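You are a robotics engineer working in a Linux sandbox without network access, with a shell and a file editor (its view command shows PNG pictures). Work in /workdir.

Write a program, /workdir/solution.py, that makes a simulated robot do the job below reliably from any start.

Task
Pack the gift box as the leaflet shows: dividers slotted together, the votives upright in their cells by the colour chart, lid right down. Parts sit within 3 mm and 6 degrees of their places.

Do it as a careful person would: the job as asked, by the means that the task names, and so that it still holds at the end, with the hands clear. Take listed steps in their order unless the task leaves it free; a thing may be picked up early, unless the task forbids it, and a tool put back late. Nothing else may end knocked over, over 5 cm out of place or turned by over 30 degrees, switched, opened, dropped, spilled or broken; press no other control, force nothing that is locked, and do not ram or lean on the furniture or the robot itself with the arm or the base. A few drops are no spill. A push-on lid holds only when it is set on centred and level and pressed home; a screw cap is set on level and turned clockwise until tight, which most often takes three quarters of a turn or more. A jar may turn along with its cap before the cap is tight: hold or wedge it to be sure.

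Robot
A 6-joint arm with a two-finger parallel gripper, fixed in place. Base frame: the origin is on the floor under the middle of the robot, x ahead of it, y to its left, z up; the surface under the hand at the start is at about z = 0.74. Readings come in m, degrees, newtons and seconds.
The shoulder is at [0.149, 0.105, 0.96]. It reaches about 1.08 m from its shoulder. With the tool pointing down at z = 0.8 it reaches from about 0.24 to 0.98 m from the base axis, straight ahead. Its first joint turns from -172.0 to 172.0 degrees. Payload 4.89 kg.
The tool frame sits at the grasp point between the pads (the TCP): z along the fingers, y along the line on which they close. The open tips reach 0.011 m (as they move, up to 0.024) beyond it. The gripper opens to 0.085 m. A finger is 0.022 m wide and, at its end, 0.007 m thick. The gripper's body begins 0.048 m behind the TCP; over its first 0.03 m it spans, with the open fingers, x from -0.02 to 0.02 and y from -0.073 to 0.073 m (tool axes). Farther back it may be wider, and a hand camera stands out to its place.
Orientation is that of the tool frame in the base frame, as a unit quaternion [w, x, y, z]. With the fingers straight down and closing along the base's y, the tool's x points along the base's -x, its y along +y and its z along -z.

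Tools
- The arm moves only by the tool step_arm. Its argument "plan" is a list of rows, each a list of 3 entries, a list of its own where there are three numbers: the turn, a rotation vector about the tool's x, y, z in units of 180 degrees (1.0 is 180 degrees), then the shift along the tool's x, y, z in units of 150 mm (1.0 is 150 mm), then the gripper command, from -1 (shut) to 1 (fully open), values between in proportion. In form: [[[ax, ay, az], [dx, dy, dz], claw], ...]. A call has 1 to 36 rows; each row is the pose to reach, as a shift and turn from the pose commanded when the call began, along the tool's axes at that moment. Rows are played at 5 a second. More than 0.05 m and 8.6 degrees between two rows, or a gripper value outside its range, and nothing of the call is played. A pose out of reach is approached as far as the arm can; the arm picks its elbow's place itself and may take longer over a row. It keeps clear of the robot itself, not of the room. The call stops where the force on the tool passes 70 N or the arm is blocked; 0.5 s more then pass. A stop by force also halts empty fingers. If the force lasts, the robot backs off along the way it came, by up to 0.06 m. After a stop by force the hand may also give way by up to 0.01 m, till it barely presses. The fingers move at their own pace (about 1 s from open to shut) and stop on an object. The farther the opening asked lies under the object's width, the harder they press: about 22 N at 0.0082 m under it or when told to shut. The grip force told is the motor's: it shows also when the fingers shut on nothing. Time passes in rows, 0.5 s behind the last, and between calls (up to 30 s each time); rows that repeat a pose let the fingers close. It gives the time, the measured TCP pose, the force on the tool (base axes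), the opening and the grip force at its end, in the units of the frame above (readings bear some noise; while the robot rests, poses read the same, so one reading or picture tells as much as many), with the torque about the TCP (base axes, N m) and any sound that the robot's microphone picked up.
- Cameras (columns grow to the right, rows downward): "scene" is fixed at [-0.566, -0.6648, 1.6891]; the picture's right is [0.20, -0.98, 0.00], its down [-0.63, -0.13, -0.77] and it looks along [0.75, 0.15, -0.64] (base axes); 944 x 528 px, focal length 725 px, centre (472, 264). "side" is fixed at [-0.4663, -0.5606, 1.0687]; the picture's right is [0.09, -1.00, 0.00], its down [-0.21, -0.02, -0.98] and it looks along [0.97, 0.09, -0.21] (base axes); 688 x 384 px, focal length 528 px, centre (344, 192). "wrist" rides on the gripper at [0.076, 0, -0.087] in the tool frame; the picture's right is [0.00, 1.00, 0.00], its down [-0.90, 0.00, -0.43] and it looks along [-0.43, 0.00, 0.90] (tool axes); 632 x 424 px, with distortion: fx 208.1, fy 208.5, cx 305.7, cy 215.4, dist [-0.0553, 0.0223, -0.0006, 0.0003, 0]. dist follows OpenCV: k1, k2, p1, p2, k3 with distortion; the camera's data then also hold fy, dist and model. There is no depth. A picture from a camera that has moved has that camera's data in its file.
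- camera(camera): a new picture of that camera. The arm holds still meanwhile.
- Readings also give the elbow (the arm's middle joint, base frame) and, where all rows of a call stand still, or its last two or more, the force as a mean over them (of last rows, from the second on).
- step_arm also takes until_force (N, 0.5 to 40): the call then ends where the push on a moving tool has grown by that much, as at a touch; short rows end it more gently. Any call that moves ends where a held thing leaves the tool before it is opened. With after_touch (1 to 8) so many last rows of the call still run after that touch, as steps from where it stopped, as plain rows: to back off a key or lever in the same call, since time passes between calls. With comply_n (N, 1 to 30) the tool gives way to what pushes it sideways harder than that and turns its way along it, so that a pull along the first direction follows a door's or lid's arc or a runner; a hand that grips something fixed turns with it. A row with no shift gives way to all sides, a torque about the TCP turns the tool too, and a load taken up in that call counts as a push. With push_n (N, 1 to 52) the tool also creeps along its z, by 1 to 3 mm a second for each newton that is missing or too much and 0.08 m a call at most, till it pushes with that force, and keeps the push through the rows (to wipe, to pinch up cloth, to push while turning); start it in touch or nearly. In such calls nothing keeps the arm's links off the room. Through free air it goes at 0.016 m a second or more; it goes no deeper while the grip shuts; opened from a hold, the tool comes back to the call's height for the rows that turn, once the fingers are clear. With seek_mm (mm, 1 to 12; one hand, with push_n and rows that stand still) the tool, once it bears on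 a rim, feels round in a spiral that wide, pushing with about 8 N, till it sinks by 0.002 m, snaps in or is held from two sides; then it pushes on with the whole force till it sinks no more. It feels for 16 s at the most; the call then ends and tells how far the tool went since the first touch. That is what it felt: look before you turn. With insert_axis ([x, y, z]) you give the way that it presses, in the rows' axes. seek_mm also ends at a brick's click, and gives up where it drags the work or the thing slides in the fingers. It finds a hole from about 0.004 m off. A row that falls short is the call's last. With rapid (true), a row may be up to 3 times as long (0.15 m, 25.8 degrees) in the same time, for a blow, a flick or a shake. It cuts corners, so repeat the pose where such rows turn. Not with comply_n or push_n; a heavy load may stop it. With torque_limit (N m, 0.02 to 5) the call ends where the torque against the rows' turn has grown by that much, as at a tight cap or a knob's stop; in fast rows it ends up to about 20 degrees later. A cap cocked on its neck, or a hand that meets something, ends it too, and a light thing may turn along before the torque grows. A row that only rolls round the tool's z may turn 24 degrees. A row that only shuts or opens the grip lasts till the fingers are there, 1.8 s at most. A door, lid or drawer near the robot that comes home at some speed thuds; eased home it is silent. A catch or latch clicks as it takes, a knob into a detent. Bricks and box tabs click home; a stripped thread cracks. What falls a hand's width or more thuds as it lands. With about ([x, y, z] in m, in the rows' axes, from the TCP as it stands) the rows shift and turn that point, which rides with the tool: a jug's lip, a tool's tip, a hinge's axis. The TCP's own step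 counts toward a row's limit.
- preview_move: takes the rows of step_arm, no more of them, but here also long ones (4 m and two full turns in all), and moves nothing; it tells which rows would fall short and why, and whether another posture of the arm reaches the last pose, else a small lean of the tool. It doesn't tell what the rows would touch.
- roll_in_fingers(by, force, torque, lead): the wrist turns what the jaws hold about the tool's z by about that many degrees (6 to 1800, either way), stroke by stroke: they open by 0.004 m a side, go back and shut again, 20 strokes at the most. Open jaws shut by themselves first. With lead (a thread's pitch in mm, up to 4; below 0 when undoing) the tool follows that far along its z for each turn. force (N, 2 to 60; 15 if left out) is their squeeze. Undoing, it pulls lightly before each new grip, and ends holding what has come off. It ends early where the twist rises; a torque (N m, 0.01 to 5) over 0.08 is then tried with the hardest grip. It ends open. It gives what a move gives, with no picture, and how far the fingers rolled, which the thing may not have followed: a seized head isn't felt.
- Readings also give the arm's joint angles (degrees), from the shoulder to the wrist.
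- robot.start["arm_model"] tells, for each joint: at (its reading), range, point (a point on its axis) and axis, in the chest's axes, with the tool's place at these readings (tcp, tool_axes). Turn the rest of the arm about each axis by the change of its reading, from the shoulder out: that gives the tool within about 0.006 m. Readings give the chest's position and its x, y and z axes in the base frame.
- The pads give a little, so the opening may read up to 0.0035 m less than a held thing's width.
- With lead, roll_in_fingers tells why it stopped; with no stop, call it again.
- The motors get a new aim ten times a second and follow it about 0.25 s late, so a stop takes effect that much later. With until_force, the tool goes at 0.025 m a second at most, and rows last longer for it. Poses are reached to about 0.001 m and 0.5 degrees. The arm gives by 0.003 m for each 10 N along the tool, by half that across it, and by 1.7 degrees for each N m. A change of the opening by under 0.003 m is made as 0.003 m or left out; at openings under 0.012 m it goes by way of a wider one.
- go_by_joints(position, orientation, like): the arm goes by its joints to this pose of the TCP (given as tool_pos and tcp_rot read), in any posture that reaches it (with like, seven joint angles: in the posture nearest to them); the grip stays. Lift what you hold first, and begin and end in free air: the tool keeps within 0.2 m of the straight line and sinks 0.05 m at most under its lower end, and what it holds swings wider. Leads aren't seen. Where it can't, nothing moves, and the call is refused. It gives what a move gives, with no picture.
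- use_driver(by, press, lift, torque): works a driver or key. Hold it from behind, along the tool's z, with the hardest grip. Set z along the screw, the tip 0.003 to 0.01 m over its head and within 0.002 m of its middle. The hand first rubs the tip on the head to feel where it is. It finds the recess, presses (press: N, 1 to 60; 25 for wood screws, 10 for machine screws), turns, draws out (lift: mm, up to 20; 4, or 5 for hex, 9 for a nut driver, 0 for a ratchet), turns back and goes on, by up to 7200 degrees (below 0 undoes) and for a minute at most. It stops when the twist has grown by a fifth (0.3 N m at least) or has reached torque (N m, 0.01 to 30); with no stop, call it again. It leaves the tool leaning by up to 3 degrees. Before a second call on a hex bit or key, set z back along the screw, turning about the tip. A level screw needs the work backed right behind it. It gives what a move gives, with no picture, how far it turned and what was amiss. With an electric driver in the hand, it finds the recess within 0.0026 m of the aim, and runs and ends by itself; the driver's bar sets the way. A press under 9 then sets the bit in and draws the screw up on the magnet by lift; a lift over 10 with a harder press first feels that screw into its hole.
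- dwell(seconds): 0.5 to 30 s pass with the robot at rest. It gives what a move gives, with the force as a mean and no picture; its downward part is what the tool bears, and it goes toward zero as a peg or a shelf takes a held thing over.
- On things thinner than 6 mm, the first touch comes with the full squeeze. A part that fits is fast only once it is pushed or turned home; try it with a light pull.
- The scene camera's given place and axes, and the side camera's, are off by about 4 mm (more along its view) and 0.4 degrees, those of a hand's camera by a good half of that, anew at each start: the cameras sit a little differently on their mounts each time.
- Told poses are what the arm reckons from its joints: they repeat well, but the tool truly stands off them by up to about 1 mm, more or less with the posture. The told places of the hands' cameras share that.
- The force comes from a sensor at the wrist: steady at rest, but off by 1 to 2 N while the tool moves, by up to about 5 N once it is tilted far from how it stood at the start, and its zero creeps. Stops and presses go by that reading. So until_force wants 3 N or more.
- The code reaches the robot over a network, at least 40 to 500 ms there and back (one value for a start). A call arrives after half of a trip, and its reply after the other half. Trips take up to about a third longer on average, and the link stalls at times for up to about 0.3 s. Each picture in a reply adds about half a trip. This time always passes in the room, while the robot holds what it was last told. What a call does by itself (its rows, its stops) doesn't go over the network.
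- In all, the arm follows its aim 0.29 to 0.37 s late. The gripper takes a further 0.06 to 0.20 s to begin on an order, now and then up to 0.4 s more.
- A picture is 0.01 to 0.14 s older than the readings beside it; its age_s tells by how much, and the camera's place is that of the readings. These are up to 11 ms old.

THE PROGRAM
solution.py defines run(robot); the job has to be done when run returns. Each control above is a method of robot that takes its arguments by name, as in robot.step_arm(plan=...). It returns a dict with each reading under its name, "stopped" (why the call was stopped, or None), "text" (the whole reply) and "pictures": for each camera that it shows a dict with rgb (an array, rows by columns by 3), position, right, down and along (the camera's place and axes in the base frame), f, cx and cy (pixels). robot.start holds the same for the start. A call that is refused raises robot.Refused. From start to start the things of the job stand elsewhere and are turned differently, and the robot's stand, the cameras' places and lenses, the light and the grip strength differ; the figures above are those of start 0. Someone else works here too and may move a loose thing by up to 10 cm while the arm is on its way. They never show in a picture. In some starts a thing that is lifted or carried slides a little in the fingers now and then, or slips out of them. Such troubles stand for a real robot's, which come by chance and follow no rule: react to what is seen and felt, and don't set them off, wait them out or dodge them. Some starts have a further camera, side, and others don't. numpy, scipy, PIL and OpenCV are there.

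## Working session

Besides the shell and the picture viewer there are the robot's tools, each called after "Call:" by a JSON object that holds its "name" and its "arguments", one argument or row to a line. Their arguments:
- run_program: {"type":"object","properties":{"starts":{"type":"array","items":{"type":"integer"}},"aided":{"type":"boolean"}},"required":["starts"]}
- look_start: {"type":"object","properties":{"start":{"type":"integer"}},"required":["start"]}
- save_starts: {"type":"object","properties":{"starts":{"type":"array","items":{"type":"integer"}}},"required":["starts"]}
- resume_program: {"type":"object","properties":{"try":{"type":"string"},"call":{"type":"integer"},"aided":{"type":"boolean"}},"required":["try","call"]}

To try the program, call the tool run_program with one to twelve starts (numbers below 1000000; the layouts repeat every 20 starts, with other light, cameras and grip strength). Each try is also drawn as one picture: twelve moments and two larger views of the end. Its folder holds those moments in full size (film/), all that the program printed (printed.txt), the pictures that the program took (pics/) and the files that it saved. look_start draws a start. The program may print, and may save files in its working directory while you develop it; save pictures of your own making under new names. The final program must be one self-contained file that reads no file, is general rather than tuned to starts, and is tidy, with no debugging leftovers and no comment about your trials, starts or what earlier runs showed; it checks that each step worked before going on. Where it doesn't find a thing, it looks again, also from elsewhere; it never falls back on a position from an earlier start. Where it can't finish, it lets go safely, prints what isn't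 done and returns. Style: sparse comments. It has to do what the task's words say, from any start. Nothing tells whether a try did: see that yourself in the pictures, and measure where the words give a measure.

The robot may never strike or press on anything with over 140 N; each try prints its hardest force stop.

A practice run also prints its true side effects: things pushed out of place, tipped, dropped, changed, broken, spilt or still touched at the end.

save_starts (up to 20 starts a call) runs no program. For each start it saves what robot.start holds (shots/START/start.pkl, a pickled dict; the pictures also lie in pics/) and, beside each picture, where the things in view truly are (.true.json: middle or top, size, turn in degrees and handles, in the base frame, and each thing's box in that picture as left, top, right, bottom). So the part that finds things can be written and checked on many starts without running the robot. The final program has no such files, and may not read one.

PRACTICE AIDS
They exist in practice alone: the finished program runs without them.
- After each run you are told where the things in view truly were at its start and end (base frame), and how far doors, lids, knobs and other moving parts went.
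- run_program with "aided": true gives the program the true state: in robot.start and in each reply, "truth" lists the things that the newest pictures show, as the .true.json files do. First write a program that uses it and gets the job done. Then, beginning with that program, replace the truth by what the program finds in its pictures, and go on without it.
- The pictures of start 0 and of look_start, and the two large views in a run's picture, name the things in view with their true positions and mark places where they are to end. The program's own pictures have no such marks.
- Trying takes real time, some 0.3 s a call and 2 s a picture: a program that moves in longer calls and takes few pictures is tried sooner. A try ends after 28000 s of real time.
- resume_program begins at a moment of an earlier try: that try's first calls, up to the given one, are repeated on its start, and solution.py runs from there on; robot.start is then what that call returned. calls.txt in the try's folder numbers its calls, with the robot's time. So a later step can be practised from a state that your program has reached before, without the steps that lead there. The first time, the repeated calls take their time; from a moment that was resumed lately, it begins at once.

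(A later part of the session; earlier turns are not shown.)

```bash
cd /workdir && cat src/e_bench.py src/f_job.py
```

```text
class Bench:
    """What stands where on the table, and how the hand gets about above it."""

    def __init__(self, robot):
        self.robot, self.hand = robot, Hand(robot)
        self.fixtures, self.loose, self.places, self.packed = {}, [], [], []
        self.views, self.failures = [], []

    @property
    def box(self):
        return self.fixtures['box']

    def everything(self):
        return [*self.fixtures.values(), *self.loose, *(place.at(self.box.pose @ place.pose) for place in self.packed)]

    def obstacles(self, *ignored):
        points = [carry(thing.pose, SOLIDS[thing.kind]) for thing in self.everything() if thing not in ignored]
        return np.vstack(points + [[(0, 0, -1)]])

    def route(self, start, goal, opening, load):
        """Stops that lead up, across and over the goal, clear of everything if that can be had."""
        points = self.obstacles()

        def stops(lift, inward):
            ends = [raised(pose, max(0, 0.08 + lift - underside(pose, opening, load))) for pose in (start, goal)]
            middle = between(*ends, 0.5)
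            spin = wrap(heading(middle[:3, 3]) - 12 + (twist(start) + twist(goal)) / 2 - facing(middle))
            middle[:3, :3] = turn('z', 180 * round(spin / 180)) @ middle[:3, :3]
            middle[:2, 3] -= inward * unit(middle[:2, 3])
            return [ends[0], middle, ends[1]]

        def room(option):
            return min(clearance(pose, opening, points, load) for pose in waypoints(option, 0.03))

        options = [stops(lift, inward) for lift in (0, 0.03, 0.06) for inward in (0, 0.04, 0.08)]
        return next((option for option in options if room(option) > 0.011), None) or max(options, key=room)

    def travel(self, goal, opening=None):
        hand = self.hand
        hand.opening = hand.opening if opening is None else opening
        near = apart(hand.aim, goal) < 0.02 and angle_between(hand.aim, goal) < 10
        stops = [] if near else self.route(hand.aim, goal, max(hand.width, hand.opening), hand.load)
        if not hand.move(*stops, goal, stride=0.03 if hand.load else 0.04):
            raise Setback('the arm was stopped on its way')

    def look_from(self, pose):
        self.travel(pose, None if self.hand.load else 0.085)
        return self.hand.look()

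    def overview(self, place, side=0.0, reach=1.0):
        spot = turn('z', side) @ np.array([place[0], place[1], 1.09])
        spot[:2] = unit(spot[:2]) * np.clip(reach * np.linalg.norm(spot[:2]), 0.38, 0.7)
        if not self.fixtures and self.hand.aim[2, 3] < 1.07:
            self.hand.move(at_height(self.hand.aim, 1.09))
        return self.look_from(pointing_down(spot, heading(spot)))

    def overviews(self, place, wide=False):
        stations = ((-50, 1.0), (-15, 0.7), (12, 1.3), (42, 1.2)) if wide else ((22, 1.0), (0, 1.0), (-28, 1.0))
        return [self.overview(place, side, reach) for side, reach in stations]

    def box_area(self):
        """Roughly where the box is: first by a fixed camera's hint, else by looking around."""
        pictures = self.robot.start['pictures']
        hints = [] if 'scene' not in pictures else search(
            [View(pictures['scene'])], BOX_TEMPLATE, range(0, 90, 10), (0, 0), 1.0, pitch=0.008, count=2, spacing=0.1)
        for spot in [pose[:2, 3] for _, pose in hints] + [turn('z', k)[:2, 0] * 0.55 for k in (-40, 0, 40, -80, 80)]:
            if 0.3 < np.linalg.norm(spot) < 0.95:
                score, pose = search([self.overview(spot)], BOX_TEMPLATE, range(0, 90, 6), spot, 0.4, pitch=0.005)[0]
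                log('box', round(score, 2), ps(pose))  #D
                if score > TEMPLATES['box'][2]:
                    return pose[:2, 3]
        raise Stuck('the box was not found')

    def find_fixtures(self, views, place):
        """Finds the large things in the views. Returns the kinds that weren't seen."""
        unseen = []
        for kind, (template, yaws, least) in TEMPLATES.items():
            known = self.fixtures.get(kind)
            if kind == 'box' and known:
                template, least = PACKED_TEMPLATE, 0.2
            centre, radius = (known.pose[:2, 3], 0.16) if known and kind != 'lid' else (place, 0.6)
            score, pose = search(views, template, yaws, centre, radius, pitch=0.005)[0]
            log(kind, round(score, 2), ps(pose))  #D
            if score < least:
                unseen.append(kind)
                continue
            if known:
                pose = turned_like(pose, known.pose, yaws.stop)
            self.fixtures[kind] = Thing(kind, pose)
        return unseen

    def survey(self):
        """Finds the large things, reads the chart and sets the places in the box."""
        self.fixtures, place = {}, self.box_area()
        views = self.overviews(place)
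        if self.find_fixtures(views, place):
            self.find_fixtures(views + self.overviews(place, wide=True), place)
        for kind in set(TEMPLATES) - set(self.fixtures):
            raise Setback(f'the {kind} was not found')
        pattern = self.read_chart()
        self.calibrate()
        self.box.pose = turned_like(self.box.pose, self.fixtures['leaflet'].pose, 90)
        cells = [level(x, y, FLOOR) for y in (CELL, 0, -CELL) for x in (-CELL, 0, CELL)]
        self.places = [Thing('card', level(0, y, FLOOR), 'up') for y in (GROOVE, -GROOVE)]
        self.places += [Thing('card', level(x, 0, FLOOR, 90), 'down') for x in (GROOVE, -GROOVE)]
        self.places += [Thing('votive', cell, colour) for colour in COLOURS
                        for cell, wanted in zip(cells, pattern) if wanted == colour]

    def read_chart(self):
        chart = self.fixtures['chart']
        for x, z in ((0, 0.3), (-0.06, 0.27), (0.06, 0.27)):
            view = self.look_from(pointing_down(carry(chart.pose, (x, -0.1, z)), yaw_of(chart.pose) + 90, 18))
            score, pose = search([view], CHART_TEMPLATE, range(0, 360, 4), chart.pose[:2, 3], 0.14, pitch=0.003)[0]
            pattern = chart_colours(view, pose)
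            log('chart', round(score, 2), ps(pose), pattern)  #D
            if score > 0.6 and pattern:
                chart.pose = pose
                return pattern
        raise Setback('the colour chart could not be read')

    def calibrate(self):
        views, box = [], self.box.pose
        for yaw, lean, z in ((-12, 0, 0.9), (-72, 0, 0.84), (-12, 15, 0.85), (48, 0, 0.84)):
            views.append(self.look_from(pointing_down((*box[:2, 3], z), heading(box[:3, 3]) + yaw, lean)))
            if len(views) == 1:
                box = search(views, BOX_TEMPLATE, range(0, 90, 3), box[:2, 3], 0.12, pitch=0.003)[0][1]
        mount, box, agreement = fit_mount(views, box)
        log('calibrated', np.round(mount[:3, 3] * 1e3, 2), np.round(Rotation.from_matrix(mount[:3, :3]).as_rotvec(degrees=True), 2), ps(box), np.round(agreement, 2), err(box, 'gift box'))  #D
        if min(agreement) < 0.6:
            raise Setback('the views of the box do not agree')
        self.hand.mount, self.box.pose = mount, box

    def refit_box(self, view, reaches=(4, 2)):
        """Measures the box afresh, past the votives in it and the load in the hand."""
        box = self.box
        bodies = [carry(box.pose @ place.pose, VOTIVE * 1.05) for place in self.packed if place.kind == 'votive']
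        view = view.without(bodies + self.hand.load_bodies(view.tool))
        pose, share = fit([view], box_edges, box.pose, (0.01, 0.01, 0.0005, 0, 0, 0.1), reaches)
        log('  refit', box, round(share, 2), 'shift', np.round((pose - box.pose)[:3, 3] * 1e3, 1), round(wrap(yaw_of(pose) - yaw_of(box.pose)), 2), err(pose, 'box'))  #D
        if share < 0.6:
            raise Setback('the box is not where it was')
        box.pose = at_height(pose, np.clip(pose[2, 3], TABLE - 0.001, TABLE + 0.001))

    def in_cell(self, place, view):
        """The votive of the right colour that the view shows upright in this cell, or None."""
        pose = self.box.pose @ place.pose
        seen, share = place.at(pose).measure(view)
        colour = view.share(place.sort, carry(seen, ring(0.012, VOTIVE_HEIGHT, 12)))
        log('  sits', place, round(share, 2), round(colour, 2), round(apart(seen, pose) * 1e3, 1), np.round((seen - pose)[:2, 3] * 1e3, 1), err(seen, 'votive'))  #D
        return place.at(seen) if share > 0.55 and colour > 0.7 and apart(seen, pose) < 0.006 else None

    def inspect_box(self):
        """Measures the box and the votives in it; one that isn't in its cell no longer counts as packed."""
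        box = self.box
        view = self.look_from(pointing_down((*box.pose[:2, 3], 0.88), heading(box.pose[:3, 3]) - 12, -10))
        self.refit_box(view, (10, 5, 2))
        found = {place: self.in_cell(place, view) for place in self.packed if place.kind == 'votive'}
        self.packed = [place for place in self.packed if found.get(place, True)]
        return found

    def find_cards(self):
        """Measures the rack. Returns the dividers that stand properly in it."""
        rack = self.fixtures['rack']
        above = easiest(pointing_down((*rack.pose[:2, 3], 0.88), yaw_of(rack.pose) + k) for k in (90, 270))
        views = [self.look_from(frame(above[:3, 0] * shift) @ above) for shift in (0.08, 0)]
        views = [view.without(self.hand.load_bodies(view.tool)) for view in views]
        starts = [rack.pose @ level(0, y, 0) for y in (0, -0.012, 0.012, -0.024, 0.024)]
        pose, share = max((fit(views, rack_edges, start, (0.01, 0.01, 0, 0, 0, 0.1), (10, 5, 2)) for start in starts),
                          key=lambda item: item[1])
        log('  refit', rack, round(share, 2), 'shift', np.round((pose - rack.pose)[:3, 3] * 1e3, 1), round(wrap(yaw_of(pose) - yaw_of(rack.pose)), 2), err(pose, 'rack'))  #D
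        if share < 0.35:
            raise Setback('the rack is not where it was')
        rack.pose, cards = pose, []
        for y in RACK_SLOTS:
            pose, share = Thing('card', rack.pose @ level(0, y, CARD_FOOT)).measure(*views)
            ends = views[1].share(WOOD, carry(pose, grid([-0.069, 0.069], [0], [0.008, 0.015, 0.022])))
            dips = notch_depth(views[1], pose)
            log('  slot', y, round(share, 2), round(ends, 2), np.round(dips, 2), round(tilt_of(pose), 1), err(pose, 'card'))  #D
            if share > 0.75 and ends > 0.6 and dips:
                cards.append(Thing('card', righted(pose), 'up' if np.mean(dips) > 0.17 else 'down'))
        return cards

    def find_votives(self, views):
        votives = []
        for colour in COLOURS:
            for score, pose in search(views, votive_template(colour), [0], self.box.pose[:2, 3], 0.6, pitch=0.003, count=4):
                pose, share = fit(views, votive_edges(colour), pose, (0.01, 0.01, 0, 0, 0, 0), (3, 2))
                log(colour, round(score, 2), round(share, 2), ps(pose))  #D
                if score > 0.7 and share > 0.6 and np.abs((inverse(self.box.pose) @ pose)[:2, 3]).max() > 0.09:
                    votives.append(Thing('votive', pose, colour))
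        return votives

    def missing(self):
        """The places that have no part standing ready for them."""
        spare, short = list(self.loose), []
        for place in self.places:
            if place not in self.packed:
                match = next((thing for thing in spare if thing.like(place)), None)
                if match:
                    spare.remove(match)
                else:
                    short.append(place)
        return short

    def trusted(self, thing):
        """False if the usual pick has twice failed on the thing as it stands."""
        return sum(other.like(thing) and apart(other.pose, thing.pose) < 0.008 for other in self.failures) < 2

    def lid_ready(self, views):
        lid = self.fixtures['lid']
        pose, share = fit(views, lid_edges, lid.pose, ANYHOW)
        log('lid', round(share, 2), ps(pose))  #D
        lid.pose = level(*pose[:2, 3], TABLE, yaw_of(pose))
        return share > 0.6 and tilt_of(pose) < 3 and pose[2, 3] < TABLE + 0.005 and self.trusted(lid)

    def take_stock(self):
        """Finds everything anew. Returns a part that isn't ready to be picked, if there is one."""
        place = self.box.pose[:2, 3]
        self.views = self.overviews(place)
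        unseen = self.find_fixtures(self.views, place)
        if unseen:
            self.views += self.overviews(place, wide=True)
            unseen = self.find_fixtures(self.views, place)
        self.loose = list(filter(self.trusted, self.find_votives(self.views)))
        if 'lid' in unseen or not self.lid_ready(self.views):
            self.fixtures.pop('lid', None)
            return Thing('lid', np.eye(4))
        if self.packed:
            self.inspect_box()
        if any(place.kind == 'card' and place not in self.packed for place in self.places):
            for card in sorted(self.find_cards(), key=lambda card: -apart(card.pose, self.hand.left_at)):
                if self.trusted(card) and any(card.like(place) for place in self.missing()):
                    self.loose.append(card)
        return next(iter(self.missing()), None)

    def free_spots(self, radius):
        """Places of bare table within easy reach, the roomiest first. The load hides part of what is seen now."""
        steps, earlier = span(0.9, 0.01), self.views
        spots = grid(steps, steps, [TABLE]).reshape(len(steps), -1, 3)

        def bareness(views):
            pixels = [view.project(spots) for view in views]
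            return sum(view.open_at(at) * (2 * view.read(view.layer('table'), at) - 1) for view, at in zip(views, pixels))

        now = [view.without(self.hand.load_bodies(view.tool)) for view in self.overviews(self.box.pose[:2, 3])]
        bare = ndimage.median_filter((bareness(earlier) > 0) & (bareness(now) > -1.5), 3)
        spots = spots.reshape(-1, 3)
        gaps = np.minimum(ndimage.distance_transform_edt(bare, 0.01).ravel(),
                          KDTree(self.obstacles()[:, :2]).query(spots[:, :2])[0])
        merit = np.minimum(gaps, 0.14) - 0.2 * np.abs(np.linalg.norm(spots[:, :2], axis=1) - 0.62)
        chosen = []
        for k in sorted(np.flatnonzero(gaps > radius), key=lambda k: -merit[k]):
            if len(chosen) < 10 and all(np.linalg.norm(spots[k] - other) > 0.04 for other in chosen):
                chosen.append(spots[k])
        log('  spots', np.round(chosen, 2)[:, :2].tolist() if chosen else None, gaps.max().round(3))  #D
        return chosen


def retreat(pose):
    """The steepest way up that keeps the pads from rubbing on what is between them."""
    return unit(UP - pose[:3, 1] * pose[2, 1])


def backed(pose, distance):
    return frame(retreat(pose) * distance) @ pose


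class Job(Bench):
    """Packs the box, step by step."""

    def sight(self, thing, limit):
        pose, share = thing.measure(self.hand.look())
        log('  sight', thing, round(share, 2), np.round((righted(pose) - thing.pose)[:3, 3] * 1e3, 1), round(tilt_of(pose), 1), err(pose, thing.kind))  #D
        if share < 0.6 or apart(righted(pose), thing.pose) > limit:
            raise Setback(f'the {thing} is not where it was')
        return righted(pose)

    def reach_for(self, grasp):
        hand = self.hand
        if not (hand.move(backed(grasp, 0.03)) and hand.feel(grasp)):
            hand.move(backed(hand.aim, 0.03))
            raise Setback('the fingers touched something')

    def close_on(self, thing, width, opening=0.0):
        hand = self.hand
        wide = hand.opening
        hand.set_fingers(opening)
        log('  grip', hand.width, hand.reading['gripper_force'])  #D
        if not max(width - 0.004, width / 2) < hand.width < width + 0.003:
            hand.set_fingers(wide)
            hand.move(backed(hand.aim, 0.04))
            raise Setback(f'the grip missed the {thing}')
        self.loose = [other for other in self.loose if other is not thing]
        hand.load, hand.grip = thing.at(inverse(hand.aim) @ thing.pose), hand.width

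    def pick(self, thing, grasp, opening, width):
        """Picks a thing that stands ready, looking at it from above and again before the fingers close."""
        self.failures.append(copy.copy(thing))
        self.travel(raised(grasp, 0.055), opening)
        seen = self.sight(thing, 0.01)
        grasp, thing.pose = seen @ inverse(thing.pose) @ grasp, seen
        self.reach_for(grasp)
        self.sight(thing, 0.003)
        self.close_on(thing, width)
        self.failures.pop()

    def goal_for(self, pose, turns):
        """The hand's pose that sets the load at this pose, or at one that is the same but for a turn."""
        return easiest(pose @ level(0, 0, 0, k) @ inverse(self.hand.load.pose) for k in turns)

    def check_load(self, view, spread):
        """Measures how the load sits in the fingers now."""
        load = self.hand.load
        seen, share = fit([view], load.edges, view.tool @ load.pose, spread)
        log('  held', round(share, 2), np.round((inverse(view.tool @ load.pose) @ seen)[:3, 3] * 1e3, 1), np.round(Rotation.from_matrix((inverse(view.tool @ load.pose) @ seen)[:3, :3]).as_rotvec(degrees=True), 2), err(seen, load.kind))  #D
        if share > 0.55:
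            load.pose = inverse(view.tool) @ seen
        return share > 0.55

    def release(self, opening):
        self.hand.let_go(opening)
        self.hand.move(backed(self.hand.aim, 0.05))

    def slot_card(self, holder, slot, mouth):
        """Lowers the held divider into a slot of the box or the rack. Returns how high it stays."""
        hand = self.hand
        goal = self.goal_for(holder.pose @ slot, (0, 180))
        view = self.look_from(frame(0.012 * goal[:3, 0]) @ raised(goal, mouth + 0.014))
        if holder is self.box:
            self.refit_box(view)
        self.check_load(view, (0.005, 0.001, 0, 0, 0, 0.02))
        goal = turned_like(holder.pose @ slot, goal @ hand.load.pose, 180) @ inverse(hand.load.pose)
        goal = dev_offset(goal, holder)  #D
        hand.move(raised(goal, mouth + 0.008))
        if hand.feel(raised(goal, mouth + 0.002), 6):
            hand.wiggle(raised(goal, mouth + 0.002), 0.008)
        hand.feel(raised(goal, -0.004), 6)
        hand.press(6)
        log('  seated', np.round((hand.pose - goal)[:3, 3] * 1e3, 1), hand.reading['contact_force'])  #D
        return hand.pose[2, 3] - goal[2, 3]

    def pack_card(self, card, place):
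        hand = self.hand
        grasp = easiest(pointing_down(card.pose[:3, 3] + (0, 0, 0.034), yaw_of(card.pose) + k) for k in (0, 180))
        self.pick(card, grasp, 0.028, 0.0027)
        hand.move(raised(hand.aim, 0.025), stride=0.015)
        if self.slot_card(self.box, place.pose, RIM - FLOOR) > 0.008:
            hand.move(raised(hand.aim, 0.045), stride=0.015)
            raise Setback('the divider did not go down')
        hand.let_go(0.016)
        hand.move(raised(hand.aim, 0.03))
        hand.set_fingers(0.0)
        top = carry(self.box.pose @ place.pose, (0, 0.0035, CARD_HEIGHT + tip_length(0)))
        home = pointing_down(top, facing(hand.aim))
        hand.feel(raised(home, -0.004), 4)
        hand.press(6)
        height = hand.pose[2, 3] - home[2, 3]
        log('  tamped', round(height * 1e3, 1), hand.reading['contact_force'])  #D
        hand.move(raised(home, 0.04))
        self.refit_box(hand.look())
        log('  placed', err(self.box.pose @ place.pose, 'card'))  #D
        if abs(height) > 0.002:
            raise Setback('the divider is not right down')
        self.packed.append(place)

    def pack_votive(self, votive, place):
        hand, points = self.hand, self.obstacles(votive)
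        top = votive.pose[:3, 3] + (0, 0, VOTIVE_HEIGHT - 0.017 + tip_length(0.038))
        options = [pointing_down(top, yaw_of(self.box.pose) + k) for k in range(0, 360, 15)]
        grasp = max((pose for pose in options if abs(twist(pose)) < 98),
                    key=lambda pose: min(clearance(pose, 0.056, points), 0.012) - 2e-5 * abs(twist(pose)))
        votive.pose = level(*votive.pose[:3, 3], facing(grasp))
        self.pick(votive, grasp, 0.056, 0.0385)
        diagonals = (45, 135, 225, 315)
        view = self.look_from(raised(self.goal_for(self.box.pose @ place.pose, diagonals), 0.072))
        self.refit_box(view)
        goal = self.goal_for(self.box.pose @ place.pose, diagonals)
        hand.move(raised(goal, 0.045))
        hand.feel(raised(goal, -0.006), 4)
        if hand.pose[2, 3] > goal[2, 3] + 0.002:
            hand.press(4)
        log('  seated', np.round((hand.pose - goal)[:3, 3] * 1e3, 1), hand.reading['contact_force'])  #D
        if hand.pose[2, 3] > goal[2, 3] + 0.014:
            raise Setback(f'the {votive} did not go down')
        self.release(0.048)
        view = hand.look()
        self.packed.append(place)
        self.refit_box(view)
        log('  placed', err(self.box.pose @ place.pose, 'votive'))  #D
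        if not self.in_cell(place, view):
            self.packed.remove(place)
            raise Setback(f'the {votive} does not sit right')

    def centre_votives(self):
        """Sets down anew every votive that stands off the middle of its cell. True if there was none."""
        found = self.inspect_box()
        if not all(found.values()):
            raise Setback('a votive is not in its cell')
        askew = [place for place, votive in found.items() if apart(votive.pose, self.box.pose @ place.pose) > 0.0026]
        askew = list(found)[:DEV.pop('askew', 0)] or askew  #D
        for place in askew:
            log('CENTRE', place, level=0)  #D
            self.packed.remove(place)
            self.pack_votive(found[place], place)
        return not askew

    def close(self):
        if not self.centre_votives():
            self.centre_votives()
        log('PACK lid')  #D
        hand, lid = self.hand, self.fixtures['lid']
        knob = lid.pose[:3, 3] + (0, 0, LID_HEIGHT + 0.0025 + tip_length(0.025))
        grasps = [pointing_down(knob, heading(knob), lean) for lean in (0, 8, 16, 24, 30)]
        grasp = next((pose for pose in grasps if hand.reaches(frame(0.01 * unit(knob * (1, 1, 0))) @ raised(pose, 0.09))), grasps[-1])
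        self.pick(lid, grasp, 0.05, 0.0255)
        del self.fixtures['lid']
        seat, quarters = level(0, 0, 0.008), (0, 90, 180, 270)
        goal = self.goal_for(self.box.pose @ seat, quarters)
        view = self.look_from(frame(-0.07 * unit(goal[:3, 0] * (1, 1, 0))) @ raised(goal, 0.072))
        self.refit_box(view)
        if not self.check_load(view, ANYHOW):
            raise Setback('the lid has shifted in the fingers')
        goal = self.goal_for(self.box.pose @ seat, quarters)
        hand.move(raised(goal, 0.072), raised(goal, 0.06))
        hand.feel(raised(goal, -0.008), 5)
        if hand.pose[2, 3] > goal[2, 3] + 0.015:
            hand.wiggle(at_height(goal, hand.pose[2, 3]), 0.005)
        hand.press(6)
        log('  touched', np.round((hand.pose - goal)[:3, 3] * 1e3, 1), hand.reading['contact_force'])  #D
        if hand.pose[2, 3] > goal[2, 3] + 0.012:
            raise Setback('the lid did not go down')
        hand.press(16)
        log('  seated', np.round((hand.pose - goal)[:3, 3] * 1e3, 1), hand.reading['contact_force'])  #D
        lid.pose = self.box.pose @ seat
        self.fixtures['lid'] = lid
        self.release(0.05)
        hand.move(raised(hand.aim, 0.03))
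        lid.pose, share = fit([hand.look()], lid_edges, lid.pose, ANYHOW)
        offset = (inverse(self.box.pose @ seat) @ lid.pose)[:3, 3]
        log('  placed', round(share, 2), np.round(offset * 1e3, 1), round(tilt_of(lid.pose), 1), err(lid.pose, 'lid'))  #D
        if share < 0.6 or offset[2] > 0.003 or tilt_of(lid.pose) > 2 or np.linalg.norm(offset[:2]) > 0.006:
            raise Setback('the lid is not right down')

    def pack(self):
        for place in self.places:
            if place not in self.packed:
                near = np.eye(4) if place.kind == 'card' else self.box.pose
                part = min((thing for thing in self.loose if thing.like(place)), key=lambda thing: apart(thing.pose, near))
                log('PACK', place)  #D
                (self.pack_card if place.kind == 'card' else self.pack_votive)(part, place)
```

```bash
cd /workdir && cat src/g_rescue.py src/h_run.py
```

```text
BOTH_WAYS = (DOWN, DOWN @ turn('z', 180))


def palette(thing):
    shades = {'card': WOOD, 'rack': WOOD, 'knob': WOOD, 'lid': 'green|ribbon', 'box': 'green'}
    return shades.get(thing.kind) or (shaded(thing.sort) if thing.sort else '|'.join(KINDS))


def roughness(view, blur):
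    light = cv2.GaussianBlur(np.log(view.channel('light') + 10), (0, 0), 0.7)
    slope = np.hypot(cv2.Sobel(light, -1, 1, 0), cv2.Sobel(light, -1, 0, 1)) / 8
    return cv2.GaussianBlur(np.clip(slope / 0.04 - 0.2, 0, 1) * (1 - view.hidden), (0, 0), blur)


def likeness(view, area, rim, body, poses):
    """For each pose, the sum of one map over the body's outline and of another along it."""
    corners = view.project(body @ poses[:, :3, :3].transpose(0, 2, 1) + poses[:, None, :3, 3])
    corners = np.clip(corners, 0, np.array(area.shape[::-1]) - 2)
    lows, highs = corners.min(1).astype(int), corners.max(1).astype(int) + 2
    scores = []
    for points, (left, top), (right, bottom) in zip(np.int32((corners - lows[:, None]) * 16), lows, highs):
        hull, mask = cv2.convexHull(points), np.zeros((bottom - top, right - left), np.uint8)
        cv2.polylines(mask, [hull], True, 1, shift=4)
        along = cv2.mean(rim[top:bottom, left:right], mask)[0] * cv2.arcLength(hull, True) / 16
        cv2.fillConvexPoly(mask, hull, 1, shift=4)
        scores.append(along + cv2.mean(area[top:bottom, left:right], mask)[0] * cv2.contourArea(hull) / 256)
    return np.array(scores)


def locate(views, evidence, part, cloud, random):
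    """Finds a part in any attitude near a cloud of points, by a random search for the outline that suits best."""
    body, count = BODIES[part.kind], 3000
    middle, size = (body.min(0) + body.max(0)) / 2, np.ptp(body, axis=0)
    body = (body - middle)[::3 if part.kind == 'votive' else 1]
    first, second = random.choice(cloud, (2, count)) + random.normal(0, 0.003, (2, count, 3))
    yaws = np.arctan2(*(second - first)[:, 1::-1].T)
    angles = np.c_[yaws, random.normal(0, 0.2, count), random.normal(0, 0.3 if part.kind == 'lid' else 3, count)]
    poses = np.tile(np.eye(4), (count, 1, 1))
    poses[:, :3, :3] = Rotation.from_euler('ZYX', angles).as_matrix()
    slack = np.maximum(size[0] - np.linalg.norm(second - first, axis=1), 0) / 2
    poses[:, :3, 3] = (first + second) / 2 + poses[:, :3, 0] * random.uniform(-slack, slack)[:, None]
    for blur, kept, rounds, shift in ((3, 60, 6, 0.005), (2, 24, 10, 0.003), (1, 8, 14, 0.0015), (0.6, 3, 16, 0.0007)):
        maps = []
        for view, colour in zip(views, evidence):
            rough = roughness(view, blur)
            maps.append((view, colour + (colour == 0) * (1 - view.hidden) * np.float32(0.1 - 0.7 * rough * (part.kind == 'card')), 3 * rough))

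        def score(options):
            return sum(likeness(*item, body, options) for item in maps)

        scores = score(poses)
        best = np.argsort(-scores)[:kept]
        poses, scores = poses[best], scores[best]
        lever = np.hypot(size[[1, 0, 0]], size[[2, 2, 1]]) / 2
        for _ in range(rounds):
            steps = random.normal(0, shift, (kept * 12, 6)) * (random.random((kept * 12, 6)) < 0.5)
            moves = np.tile(np.eye(4), (len(steps), 1, 1))
            moves[:, :3, 3], moves[:, :3, :3] = steps[:, :3], Rotation.from_rotvec(steps[:, 3:] / lever).as_matrix()
            tried = np.repeat(poses, 12, 0) @ moves
            gains = score(tried).reshape(kept, 12)
            better = gains.max(1) > scores
            poses[better] = tried.reshape(kept, 12, 4, 4)[np.arange(kept), gains.argmax(1)][better]
            scores = np.maximum(scores, gains.max(1))
    return poses[scores.argmax()] @ frame(-middle)


def right_way_up(views, part, pose):
    """Refines a stray part's pose and picks the end or edge it should stand on. Also gives the edges' agreement."""
    if part.kind == 'lid':
        return fit(views, lid_edges, pose, ANYHOW)
    flip = frame((0, 0, BODIES[part.kind][:, 2].max()), turn('x', 180))
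    if part.kind == 'votive':
        fits = [fit(views, part.edges, start, (0.01, 0.01, 0.01, 0.2, 0.2, 0), (4, 2, 1)) for start in (pose, pose @ flip)]
        log('  ends', [round(share, 2) for _, share in fits])  #D
        return max(fits, key=lambda item: item[1])
    pose, share = fit(views, card_edges, pose, ANYHOW, (4, 3, 2, 1.5))
    options = [pose, pose @ flip]
    slots = grid([-GROOVE, GROOVE], [0], np.linspace(0.019, 0.026, 4))
    slots = np.vstack([slots + (x, 0, 0) for x in (-0.002, 0, 0.002)])
    marks = [sum(view.read(roughness(view, 0.6), view.project(carry(option, slots))).mean()
                 * abs(unit(view.pose[:3, 3] - pose[:3, 3]) @ pose[:3, 1]) for view in views) for option in options]
    log('  slots', np.round(marks, 2), round(share, 2))  #D
    return options[np.argmax(marks) if part.sort == 'up' else np.argmin(marks)], share


class Grip:
    """A way to hold a part, as poses of the hand in the part's frame.

    The hand goes in at `entry` and closes at `closing`; once the part has swung into the fingers it has it at `hold`.
    """

    def __init__(self, hold, opening, width, merit, entry=None, closing=None):
        self.hold, self.opening, self.width, self.merit = hold, opening, width, merit
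        self.entry, self.closing = (hold if pose is None else pose for pose in (entry, closing))
        self.light = width == CARD_HEIGHT


def tips_at(point, axes, beyond, width):
    return frame(np.array(point) + axes[:, 2] * (beyond - tip_length(width)), axes)


def face_grips():
    """Grips on a divider's faces. A hand that comes at an angle first lifts the near edge with one pad."""
    flips = ((np.eye(4), 4), (frame((0, 0, CARD_HEIGHT), turn('x', 180)), 0))
    rolls = (0, -15, 15, -30, 30, -40, 40, -50, 50)
    for (flip, merit), axes, x, pitch, roll, depth, opening in itertools.product(
            flips, BOTH_WAYS, (0, -0.02, 0.02, -0.04, 0.04), (0, -20, 20), rolls, (0.009, 0.017), (0.014, 0.024)):
        edge, angle = np.array([x, 0, CARD_HEIGHT]), np.radians(abs(roll))
        aside = min(opening / 2 - 0.0025, CARD_HEIGHT * np.sin(angle))
        if opening / 2 + aside - depth * np.tan(angle) > 0.005:
            hold, swing = tips_at(edge, turn('y', pitch) @ axes, depth, 0), frame(axes=turn('x', roll))
            closing = swing @ hold
            entry = frame(edge - carry(swing, edge) - np.sign(roll) * aside * swing[:3, 1]) @ closing
            worth = merit - abs(x) * 15 - abs(pitch) / 40 - abs(roll) / 25 + depth * 50 + opening * 20
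            yield Grip(flip @ hold, opening, 0.0027, worth, flip @ entry, flip @ closing)


def edge_grips(merit):
    """Light grips across a divider that lies flat."""
    for axes, side, x, depth, opening in itertools.product(
            BOTH_WAYS, (90, -90), (0, -0.02, 0.02, -0.04, 0.04), (0.001, 0.0025, 0.004), (0.037, 0.046)):
        yield Grip(tips_at((x, 0, CARD_HEIGHT / 2), turn('x', side) @ axes, depth, CARD_HEIGHT), opening, CARD_HEIGHT,
                   merit - abs(x) * 15 + depth * 100 + opening * 20)


def grips(part):
    if part.kind == 'lid':
        return [Grip(tips_at((0, 0, LID_HEIGHT + 0.011), turn('z', yaw) @ DOWN @ turn('y', -lean), 0.008 - lean / 6000, 0.025),
                     0.05, 0.0255, -lean / 30) for yaw in range(0, 360, 15) for lean in (0, 15, 30)]
    if part.kind == 'votive':
        merits = {0: 3, 15: 2.8, 30: 2.6, 40: 2.4, 50: 2, 70: 0, 90: 0, 110: 0}
        return [Grip(tips_at((0, 0, 0.04 if slant < 60 else 0.027), turn('z', yaw) @ turn('y', slant) @ axes, 0.008, 0.038),
                     opening, 0.0385, merit - (opening < 0.05) / 2)
                for slant, merit in merits.items() for yaw in range(0, 360, 15)
                for axes in BOTH_WAYS for opening in (0.058, 0.047)]
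    on_lid = part.pose[2, 3] > TABLE + LID_HEIGHT - 0.003
    return [*face_grips(), *edge_grips(-1.5 if on_lid else 1.5)]


def gaze(spot, yaw, slant, distance):
    """The hand's pose from which its camera sees the spot, this far off the vertical."""
    pose = pointing_down((0, 0, 0), yaw, slant - 17)
    eye = spot + distance * turn('z', yaw) @ (-np.sin(np.radians(slant)), 0, np.cos(np.radians(slant)))
    return frame(eye - pose[:3, :3] @ CAMERA_AT) @ pose


class Rescuer(Job):
    """Gets parts that have fallen or jammed back to where they can be picked as usual."""

    def __init__(self, robot):
        super().__init__(robot)
        self.random = np.random.default_rng(0)

    def evidence(self, view, part):
        """+1 where the part's colour shows and no known thing accounts for it, -1 where another colour shows."""
        known = self.everything()
        known += [Thing('knob', thing.pose) for thing in known if thing.kind == 'lid']
        hulls = {'knob': np.vstack([ring(0.014, z, 8) for z in (LID_HEIGHT, 0.085)]), 'rack': RACK, 'box': BOX, **SOLIDS, **BODIES}
        explained = np.zeros_like(view.hidden)
        for thing in known:
            if set(palette(thing).split('|')) & set(palette(part).split('|')):
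                explained |= view.outline(carry(thing.pose, hulls[thing.kind]))
        explained = cv2.dilate(explained, np.ones((7, 7), np.uint8))
        shown = view.layer(palette(part))
        return np.float32((shown * (1 - explained) + shown - 1) * (1 - view.hidden))

    def spot_stray(self, views, part, hint, radius):
        """The cloud of points near the hint where most of the part's colour is unaccounted for, or None."""
        steps = np.linspace(-radius, radius, 201)
        maps = [self.evidence(view, part) for view in views]
        planes = []
        for z in np.arange(0.002, 0.08, 0.006):
            points = grid(hint[0] + steps, hint[1] + steps, [TABLE + z]).reshape(len(steps), -1, 3)
            seen = np.array([view.read(found, view.project(points)) for view, found in zip(views, maps)])
            planes.append(((seen > 0.5).sum(0) >= 2) & ((seen < -0.5).sum(0) < len(views) / 4))
        planes = np.array(planes)
        density = ndimage.gaussian_filter(np.float32(planes.any(0)), 1.5 / radius)
        weighted = density * np.exp(-np.hypot(steps[:, None], steps) / 0.25)
        i, j = np.unravel_index(weighted.argmax(), density.shape)
        log('  stray density', round(float(density[i, j]), 2), (hint[0] + steps[i]).round(3), (hint[1] + steps[j]).round(3))  #D
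        if density[i, j] < 0.008:
            return None
        layers, rows, columns = np.nonzero(planes)
        near = np.hypot(steps[rows] - steps[i], steps[columns] - steps[j]) < (0.04 if part.kind == 'votive' else 0.16)
        return np.c_[hint[0] + steps[rows], hint[1] + steps[columns], TABLE + 0.002 + 0.006 * layers][near]

    def find_stray(self, part):
        hint = np.append(self.hand.left_at[:2, 3], TABLE + 0.025)
        cloud = self.spot_stray(self.views, part, hint, 0.55)
        if cloud is None:
            cloud = self.spot_stray(self.views + self.overviews(hint, wide=True), part, hint, 0.7)
        spot = hint if cloud is None else cloud.mean(0)
        first = len(DEBUG['shots'])  #D
        views = self.close_views(spot, part)
        cloud = self.spot_stray(views, part, spot, 0.2)
        pickle.dump(dict(first=first, count=len(views), spot=spot, hint=hint, part=vars(part), things=[vars(t) for t in self.everything() if t is not part]), open(f'stray{first}.pkl', 'wb'))  #D
        evidence, fits = [self.evidence(view, part) for view in views], [(None, 0.0)]
        while cloud is not None and len(fits) < 5 and fits[-1][1] < 0.8:
            fits.append(right_way_up(views, part, locate(views, evidence, part, cloud, self.random)))
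        pose, share = max(fits, key=lambda item: item[1])
        if share < 0.45:
            raise Setback(f'the {part} was not found')
        return part.at(pose)

    def close_views(self, spot, part):
        """Views from all round the spot, a little different each time."""
        views, points = [], self.obstacles()
        distance = {'votive': 0.21, 'card': 0.24, 'lid': 0.33}[part.kind]
        for yaw, slant in np.array([(-80, 30), (0, 35), (0, 5), (80, 30)]) + self.random.uniform(-1, 1, (4, 2)) * (15, 4):
            options = [gaze(spot, heading(spot) - 24 + yaw * share, slant, distance + extra)
                       for share in (1, 0.7, 0.4) for extra in (0, 0.05)]
            usable = (pose for pose in options if clearance(pose, 0.085, points) > 0.02 and self.hand.reaches(pose))
            views += [self.look_from(pose) for pose in itertools.islice(usable, 1)]
        return views

    def choose(self, options, opening_of, points, load=None):
        """Of (merit, pose, extra) options, the best one with room for the hand that the arm can reach."""
        hand, ranked = self.hand, []
        options = [(merit - lean_of(pose) / 40 - max(0, abs(twist(pose)) - 60) / 60, pose, extra)
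                   for merit, pose, extra in options if lean_of(pose) < 60 and abs(twist(pose)) < 135]
        for merit, pose, extra in sorted(options, key=lambda option: -option[0]):
            if len(ranked) >= 12 and merit < sorted(item[0] for item in ranked)[-12]:
                break
            opening = opening_of(extra)
            if min(underside(pose, opening), underside(pose, min(opening, 0.036))) > -0.0015 * (lean_of(pose) < 5):
                room = min(clearance(backed(pose, back), opening, points, load) for back in (0, 0.012, 0.025, 0.05))
                if room > 0.0015:
                    ranked.append((merit + 200 * (min(room, 0.008) - 0.008), pose, extra))
        for merit, pose, extra in sorted(ranked, key=lambda option: -option[0])[:12]:
            hover = backed(pose, 0.05)
            log('  option', round(merit, 2), ps(pose), round(twist(pose)), round(clearance(pose, opening_of(extra), points, load), 4), round(underside(pose, opening_of(extra)), 4))  #D
            if hand.reaches(*self.route(hand.aim, hover, opening_of(extra), hand.load), hover, pose):
                return pose, extra
        return None, None

    def rescue(self, part):
        DEBUG['rescuing'] = True  #D
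        hand, stray = self.hand, self.find_stray(part)
        log('STRAY', stray, ps(stray.pose), err(stray.pose, stray.kind).split('[truth-est')[-1], level=0)  #D
        points = self.obstacles()
        self.loose.append(stray)
        options = [(grip.merit, stray.pose @ grip.entry, grip) for grip in grips(stray)]
        entry, grip = self.choose(options, lambda grip: grip.opening, points)
        if grip is None:
            self.drag(stray, points)
            return
        log('GRIP', 'light' if grip.light else '', round(grip.merit, 2), grip.opening, np.round(grip.hold[:3, 3], 3), 'lean', round(lean_of(entry)), 'roll', round(angle_between(grip.hold, grip.entry)), level=0)  #D
        self.descend(entry, grip.opening, 0.005)
        hand.look()  #D
        hand.move(hand.aim @ inverse(grip.entry) @ grip.closing, stride=0.005)
        hand.look()  #D
        self.close_on(stray, grip.width, grip.width - 0.002 if grip.light else 0.0)
        hand.load.pose = inverse(grip.hold)
        hand.move(backed(hand.aim, 0.05), stride=0.012)
        hand.look()  #D
        self.set_down()
        DEBUG['rescuing'] = False  #D

    def descend(self, goal, opening, slack):
        """Takes the empty hand down to the goal, or to a touch within the slack of it."""
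        hand = self.hand
        self.travel(backed(goal, 0.05), opening)
        hand.move(backed(goal, 0.025))
        if not hand.feel(goal, 3.5):
            log('  short', np.round((hand.pose - goal)[:3, 3] * 1e3, 1), hand.reading['contact_force'])  #D
            if hand.pose[2, 3] > goal[2, 3] + slack:
                hand.move(backed(hand.aim, 0.04))
                raise Setback('the fingers touched something')

    def drag(self, stray, points):
        """Draws a part that lies too close to something into the open, with the fingertips on top of it."""
        hand, body = self.hand, carry(stray.pose, SOLIDS[stray.kind])
        tree, middle = KDTree(points[points[:, 2] > body[:, 2].min() + 0.001]), body.mean(0)
        shift = max(ring(0.02, 0, 24), key=lambda shift: sum(
            np.sort(tree.query(body + shift * share)[0])[:len(body) // 4].mean() for share in (0.2, 0.6, 1)))
        opening = 0.04 if stray.kind == 'card' else 0.0
        top = middle + UP * {'card': 0.00135, 'votive': 0.018, 'lid': 0.04}[stray.kind]
        options = [(0, tips_at(top, turn('z', yaw_of(stray.pose) + k) @ DOWN, 0, opening), None) for k in (90, 270)]
        goal, _ = self.choose(options, lambda _: opening, points)
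        if goal is None:
            raise Setback(f'there is no room to take hold of the {stray}')
        log('DRAG', np.round(shift, 3), level=0)  #D
        self.descend(raised(goal, -0.003), opening, 0.02)
        hand.play(waypoints([hand.aim, frame(shift) @ hand.aim], 0.003), push_n=3)
        hand.look()  #D
        hand.left_at = hand.aim = hand.pose
        hand.move(raised(hand.aim, 0.05))

    def set_down(self):
        """Puts what the hand holds where it can be picked as usual, or at least more easily."""
        hand, load = self.hand, self.hand.load
        hand.move(backed(hand.aim, max(0.0, 0.08 - underside(hand.aim, hand.width, load))), stride=0.015)
        upright = load.pose[:3, :3].T
        if load.kind != 'card':
            self.onto_table([upright, DOWN])
        elif hand.grip > 0.015:
            self.onto_lid() if 'lid' in self.fixtures else self.onto_table([DOWN])
        elif upright[2, 2] < 0:
            self.into_rack()
        else:
            self.onto_table([DOWN @ turn('x', roll) for roll in (25, -25)])

    def into_rack(self):
        cards, rack = self.find_cards(), self.fixtures['rack']
        slots = [level(0, y, CARD_FOOT) for y in RACK_SLOTS]
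        free = [slot for slot in slots if all(apart(rack.pose @ slot, card.pose) > 0.02 for card in cards)]
        self.slot_card(rack, max(free or slots, key=lambda slot: apart(rack.pose @ slot, np.eye(4))), 0.01)
        self.release(0.016)

    def lower(self, goal):
        """Lowers the load until something bears it, at about the goal."""
        self.travel(raised(goal, 0.04))
        if self.hand.feel(raised(goal, -0.025), 3.5):
            raise Setback(f'the {self.hand.load} found no support')
        log('  down', np.round((self.hand.pose - goal)[:3, 3] * 1e3, 1), self.hand.reading['contact_force'], ps(goal))  #D
        self.hand.look()  #D

    def onto_table(self, attitudes):
        hand, load = self.hand, self.hand.load
        body, options = BODIES[load.kind], []
        spots = self.free_spots({'card': 0.05, 'votive': 0.035, 'lid': 0.11}[load.kind])
        for rank, axes in enumerate(attitudes):
            for yaw in range(0, 360, 30):
                pose = frame(axes=turn('z', yaw) @ axes)
                corners = carry(pose @ load.pose, body)
                foot = np.append(corners[:, :2].mean(0), corners[:, 2].min())
                top = (pose @ load.pose)[:2, 2]
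                options += [(-4 * rank - 0.05 * k - top @ unit(spot[:2]), frame(spot - foot) @ pose, None)
                            for k, spot in enumerate(spots)]
        opening = hand.grip + 0.014
        goal, _ = self.choose(options, lambda _: opening, self.obstacles(), load)
        if goal is None:
            raise Stuck(f'there is no room to put down the {load}')
        self.lower(goal)
        if load.kind == 'lid':
            hand.press(6)
            self.fixtures['lid'] = load.at(goal @ load.pose)
        self.release(opening)
        hand.look()  #D

    def onto_lid(self):
        """Lays a divider that is held by its edges on the lid, its top edge jutting out for a finger to get under."""
        hand, lid, opening = self.hand, self.fixtures['lid'], 0.04
        jutting = frame((0, CARD_HEIGHT - 0.0905, LID_HEIGHT + 0.00135), turn('x', 90))
        cards = [lid.pose @ level(0, 0, 0, side) @ jutting @ level(0, 0, 0, face)
                 for side in range(0, 360, 90) for face in (0, 180)]
        options = [(-3 * card[:2, 2] @ unit(card[:2, 3]), card @ inverse(hand.load.pose), None) for card in cards]
        goal, _ = self.choose(options, lambda _: opening, self.obstacles(lid))
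        if goal is None:
            raise Stuck('the lid is out of reach')
        view = self.look_from(raised(goal, 0.06))
        seen, share = lid.measure(view.without(hand.load_bodies(view.tool)))
        log('  lid', round(share, 2), np.round((seen - lid.pose)[:3, 3] * 1e3, 1), err(seen, 'lid'))  #D
        if share < 0.5:
            del self.fixtures['lid']
            raise Setback('the lid is not where it was')
        goal, lid.pose = seen @ inverse(lid.pose) @ goal, seen
        self.lower(goal)
        self.release(opening)
        hand.look()  #D


class Packer(Rescuer):
    """Works towards the packed box from whatever state the table is in."""

    def attempt(self):
        """Takes the job one stage further. True once it is done."""
        if self.hand.load:
            self.set_down()
        if not self.places:
            self.survey()
        stray = self.take_stock()
        if DEV.get('stop') and not DEV['drop'] and not stray:  #D
            raise Stuck('all is ready again')  #D
        if stray:
            self.rescue(stray)
        elif len(self.packed) < len(self.places):
            self.pack()
        else:
            self.close()
            return True
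        return False

    def withdraw(self):
        """Lowers whatever is still held until it touches, lets go of it and lifts the hand clear."""
        hand = self.hand
        if hand.load:
            hand.feel(raised(hand.aim, -0.005 - underside(hand.aim, hand.width, hand.load)))
            self.release(hand.grip + 0.014)
        hand.move(at_height(hand.aim, max(hand.aim[2, 3], TABLE + 0.25)))

    def left_to_do(self):
        parts = [f'a {place}' for place in self.places if place not in self.packed]
        return ', '.join((parts if self.places else ['the dividers', 'the votives']) + ['the lid'])


def run(robot):
    job = Packer(robot)
    for _ in range(ATTEMPTS):
        try:
            if job.attempt():
                print('The box is packed and its lid is down.')
                break
        except (Setback, robot.Refused) as reason:
            if 'slipped' in str(reason) and DEBUG.pop('dropped', 0): log('SETBACK', reason); continue  #D
            print(f'Setback: {reason}.')
            log('SETBACK', reason, job.hand.reading['t'])  #D
        except Stuck as reason:
            if DEV.get('stop'): print(reason); break  #D
            print(f'Giving up: {reason}. Not in place: {job.left_to_do()}.')
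            break
        except Exception:  #D
            dump()  #D
            raise  #D
    else:
        print(f'Giving up after too many setbacks. Not in place: {job.left_to_do()}.')
    with contextlib.suppress(Setback, robot.Refused):
        job.withdraw()
    dump()  #D
```

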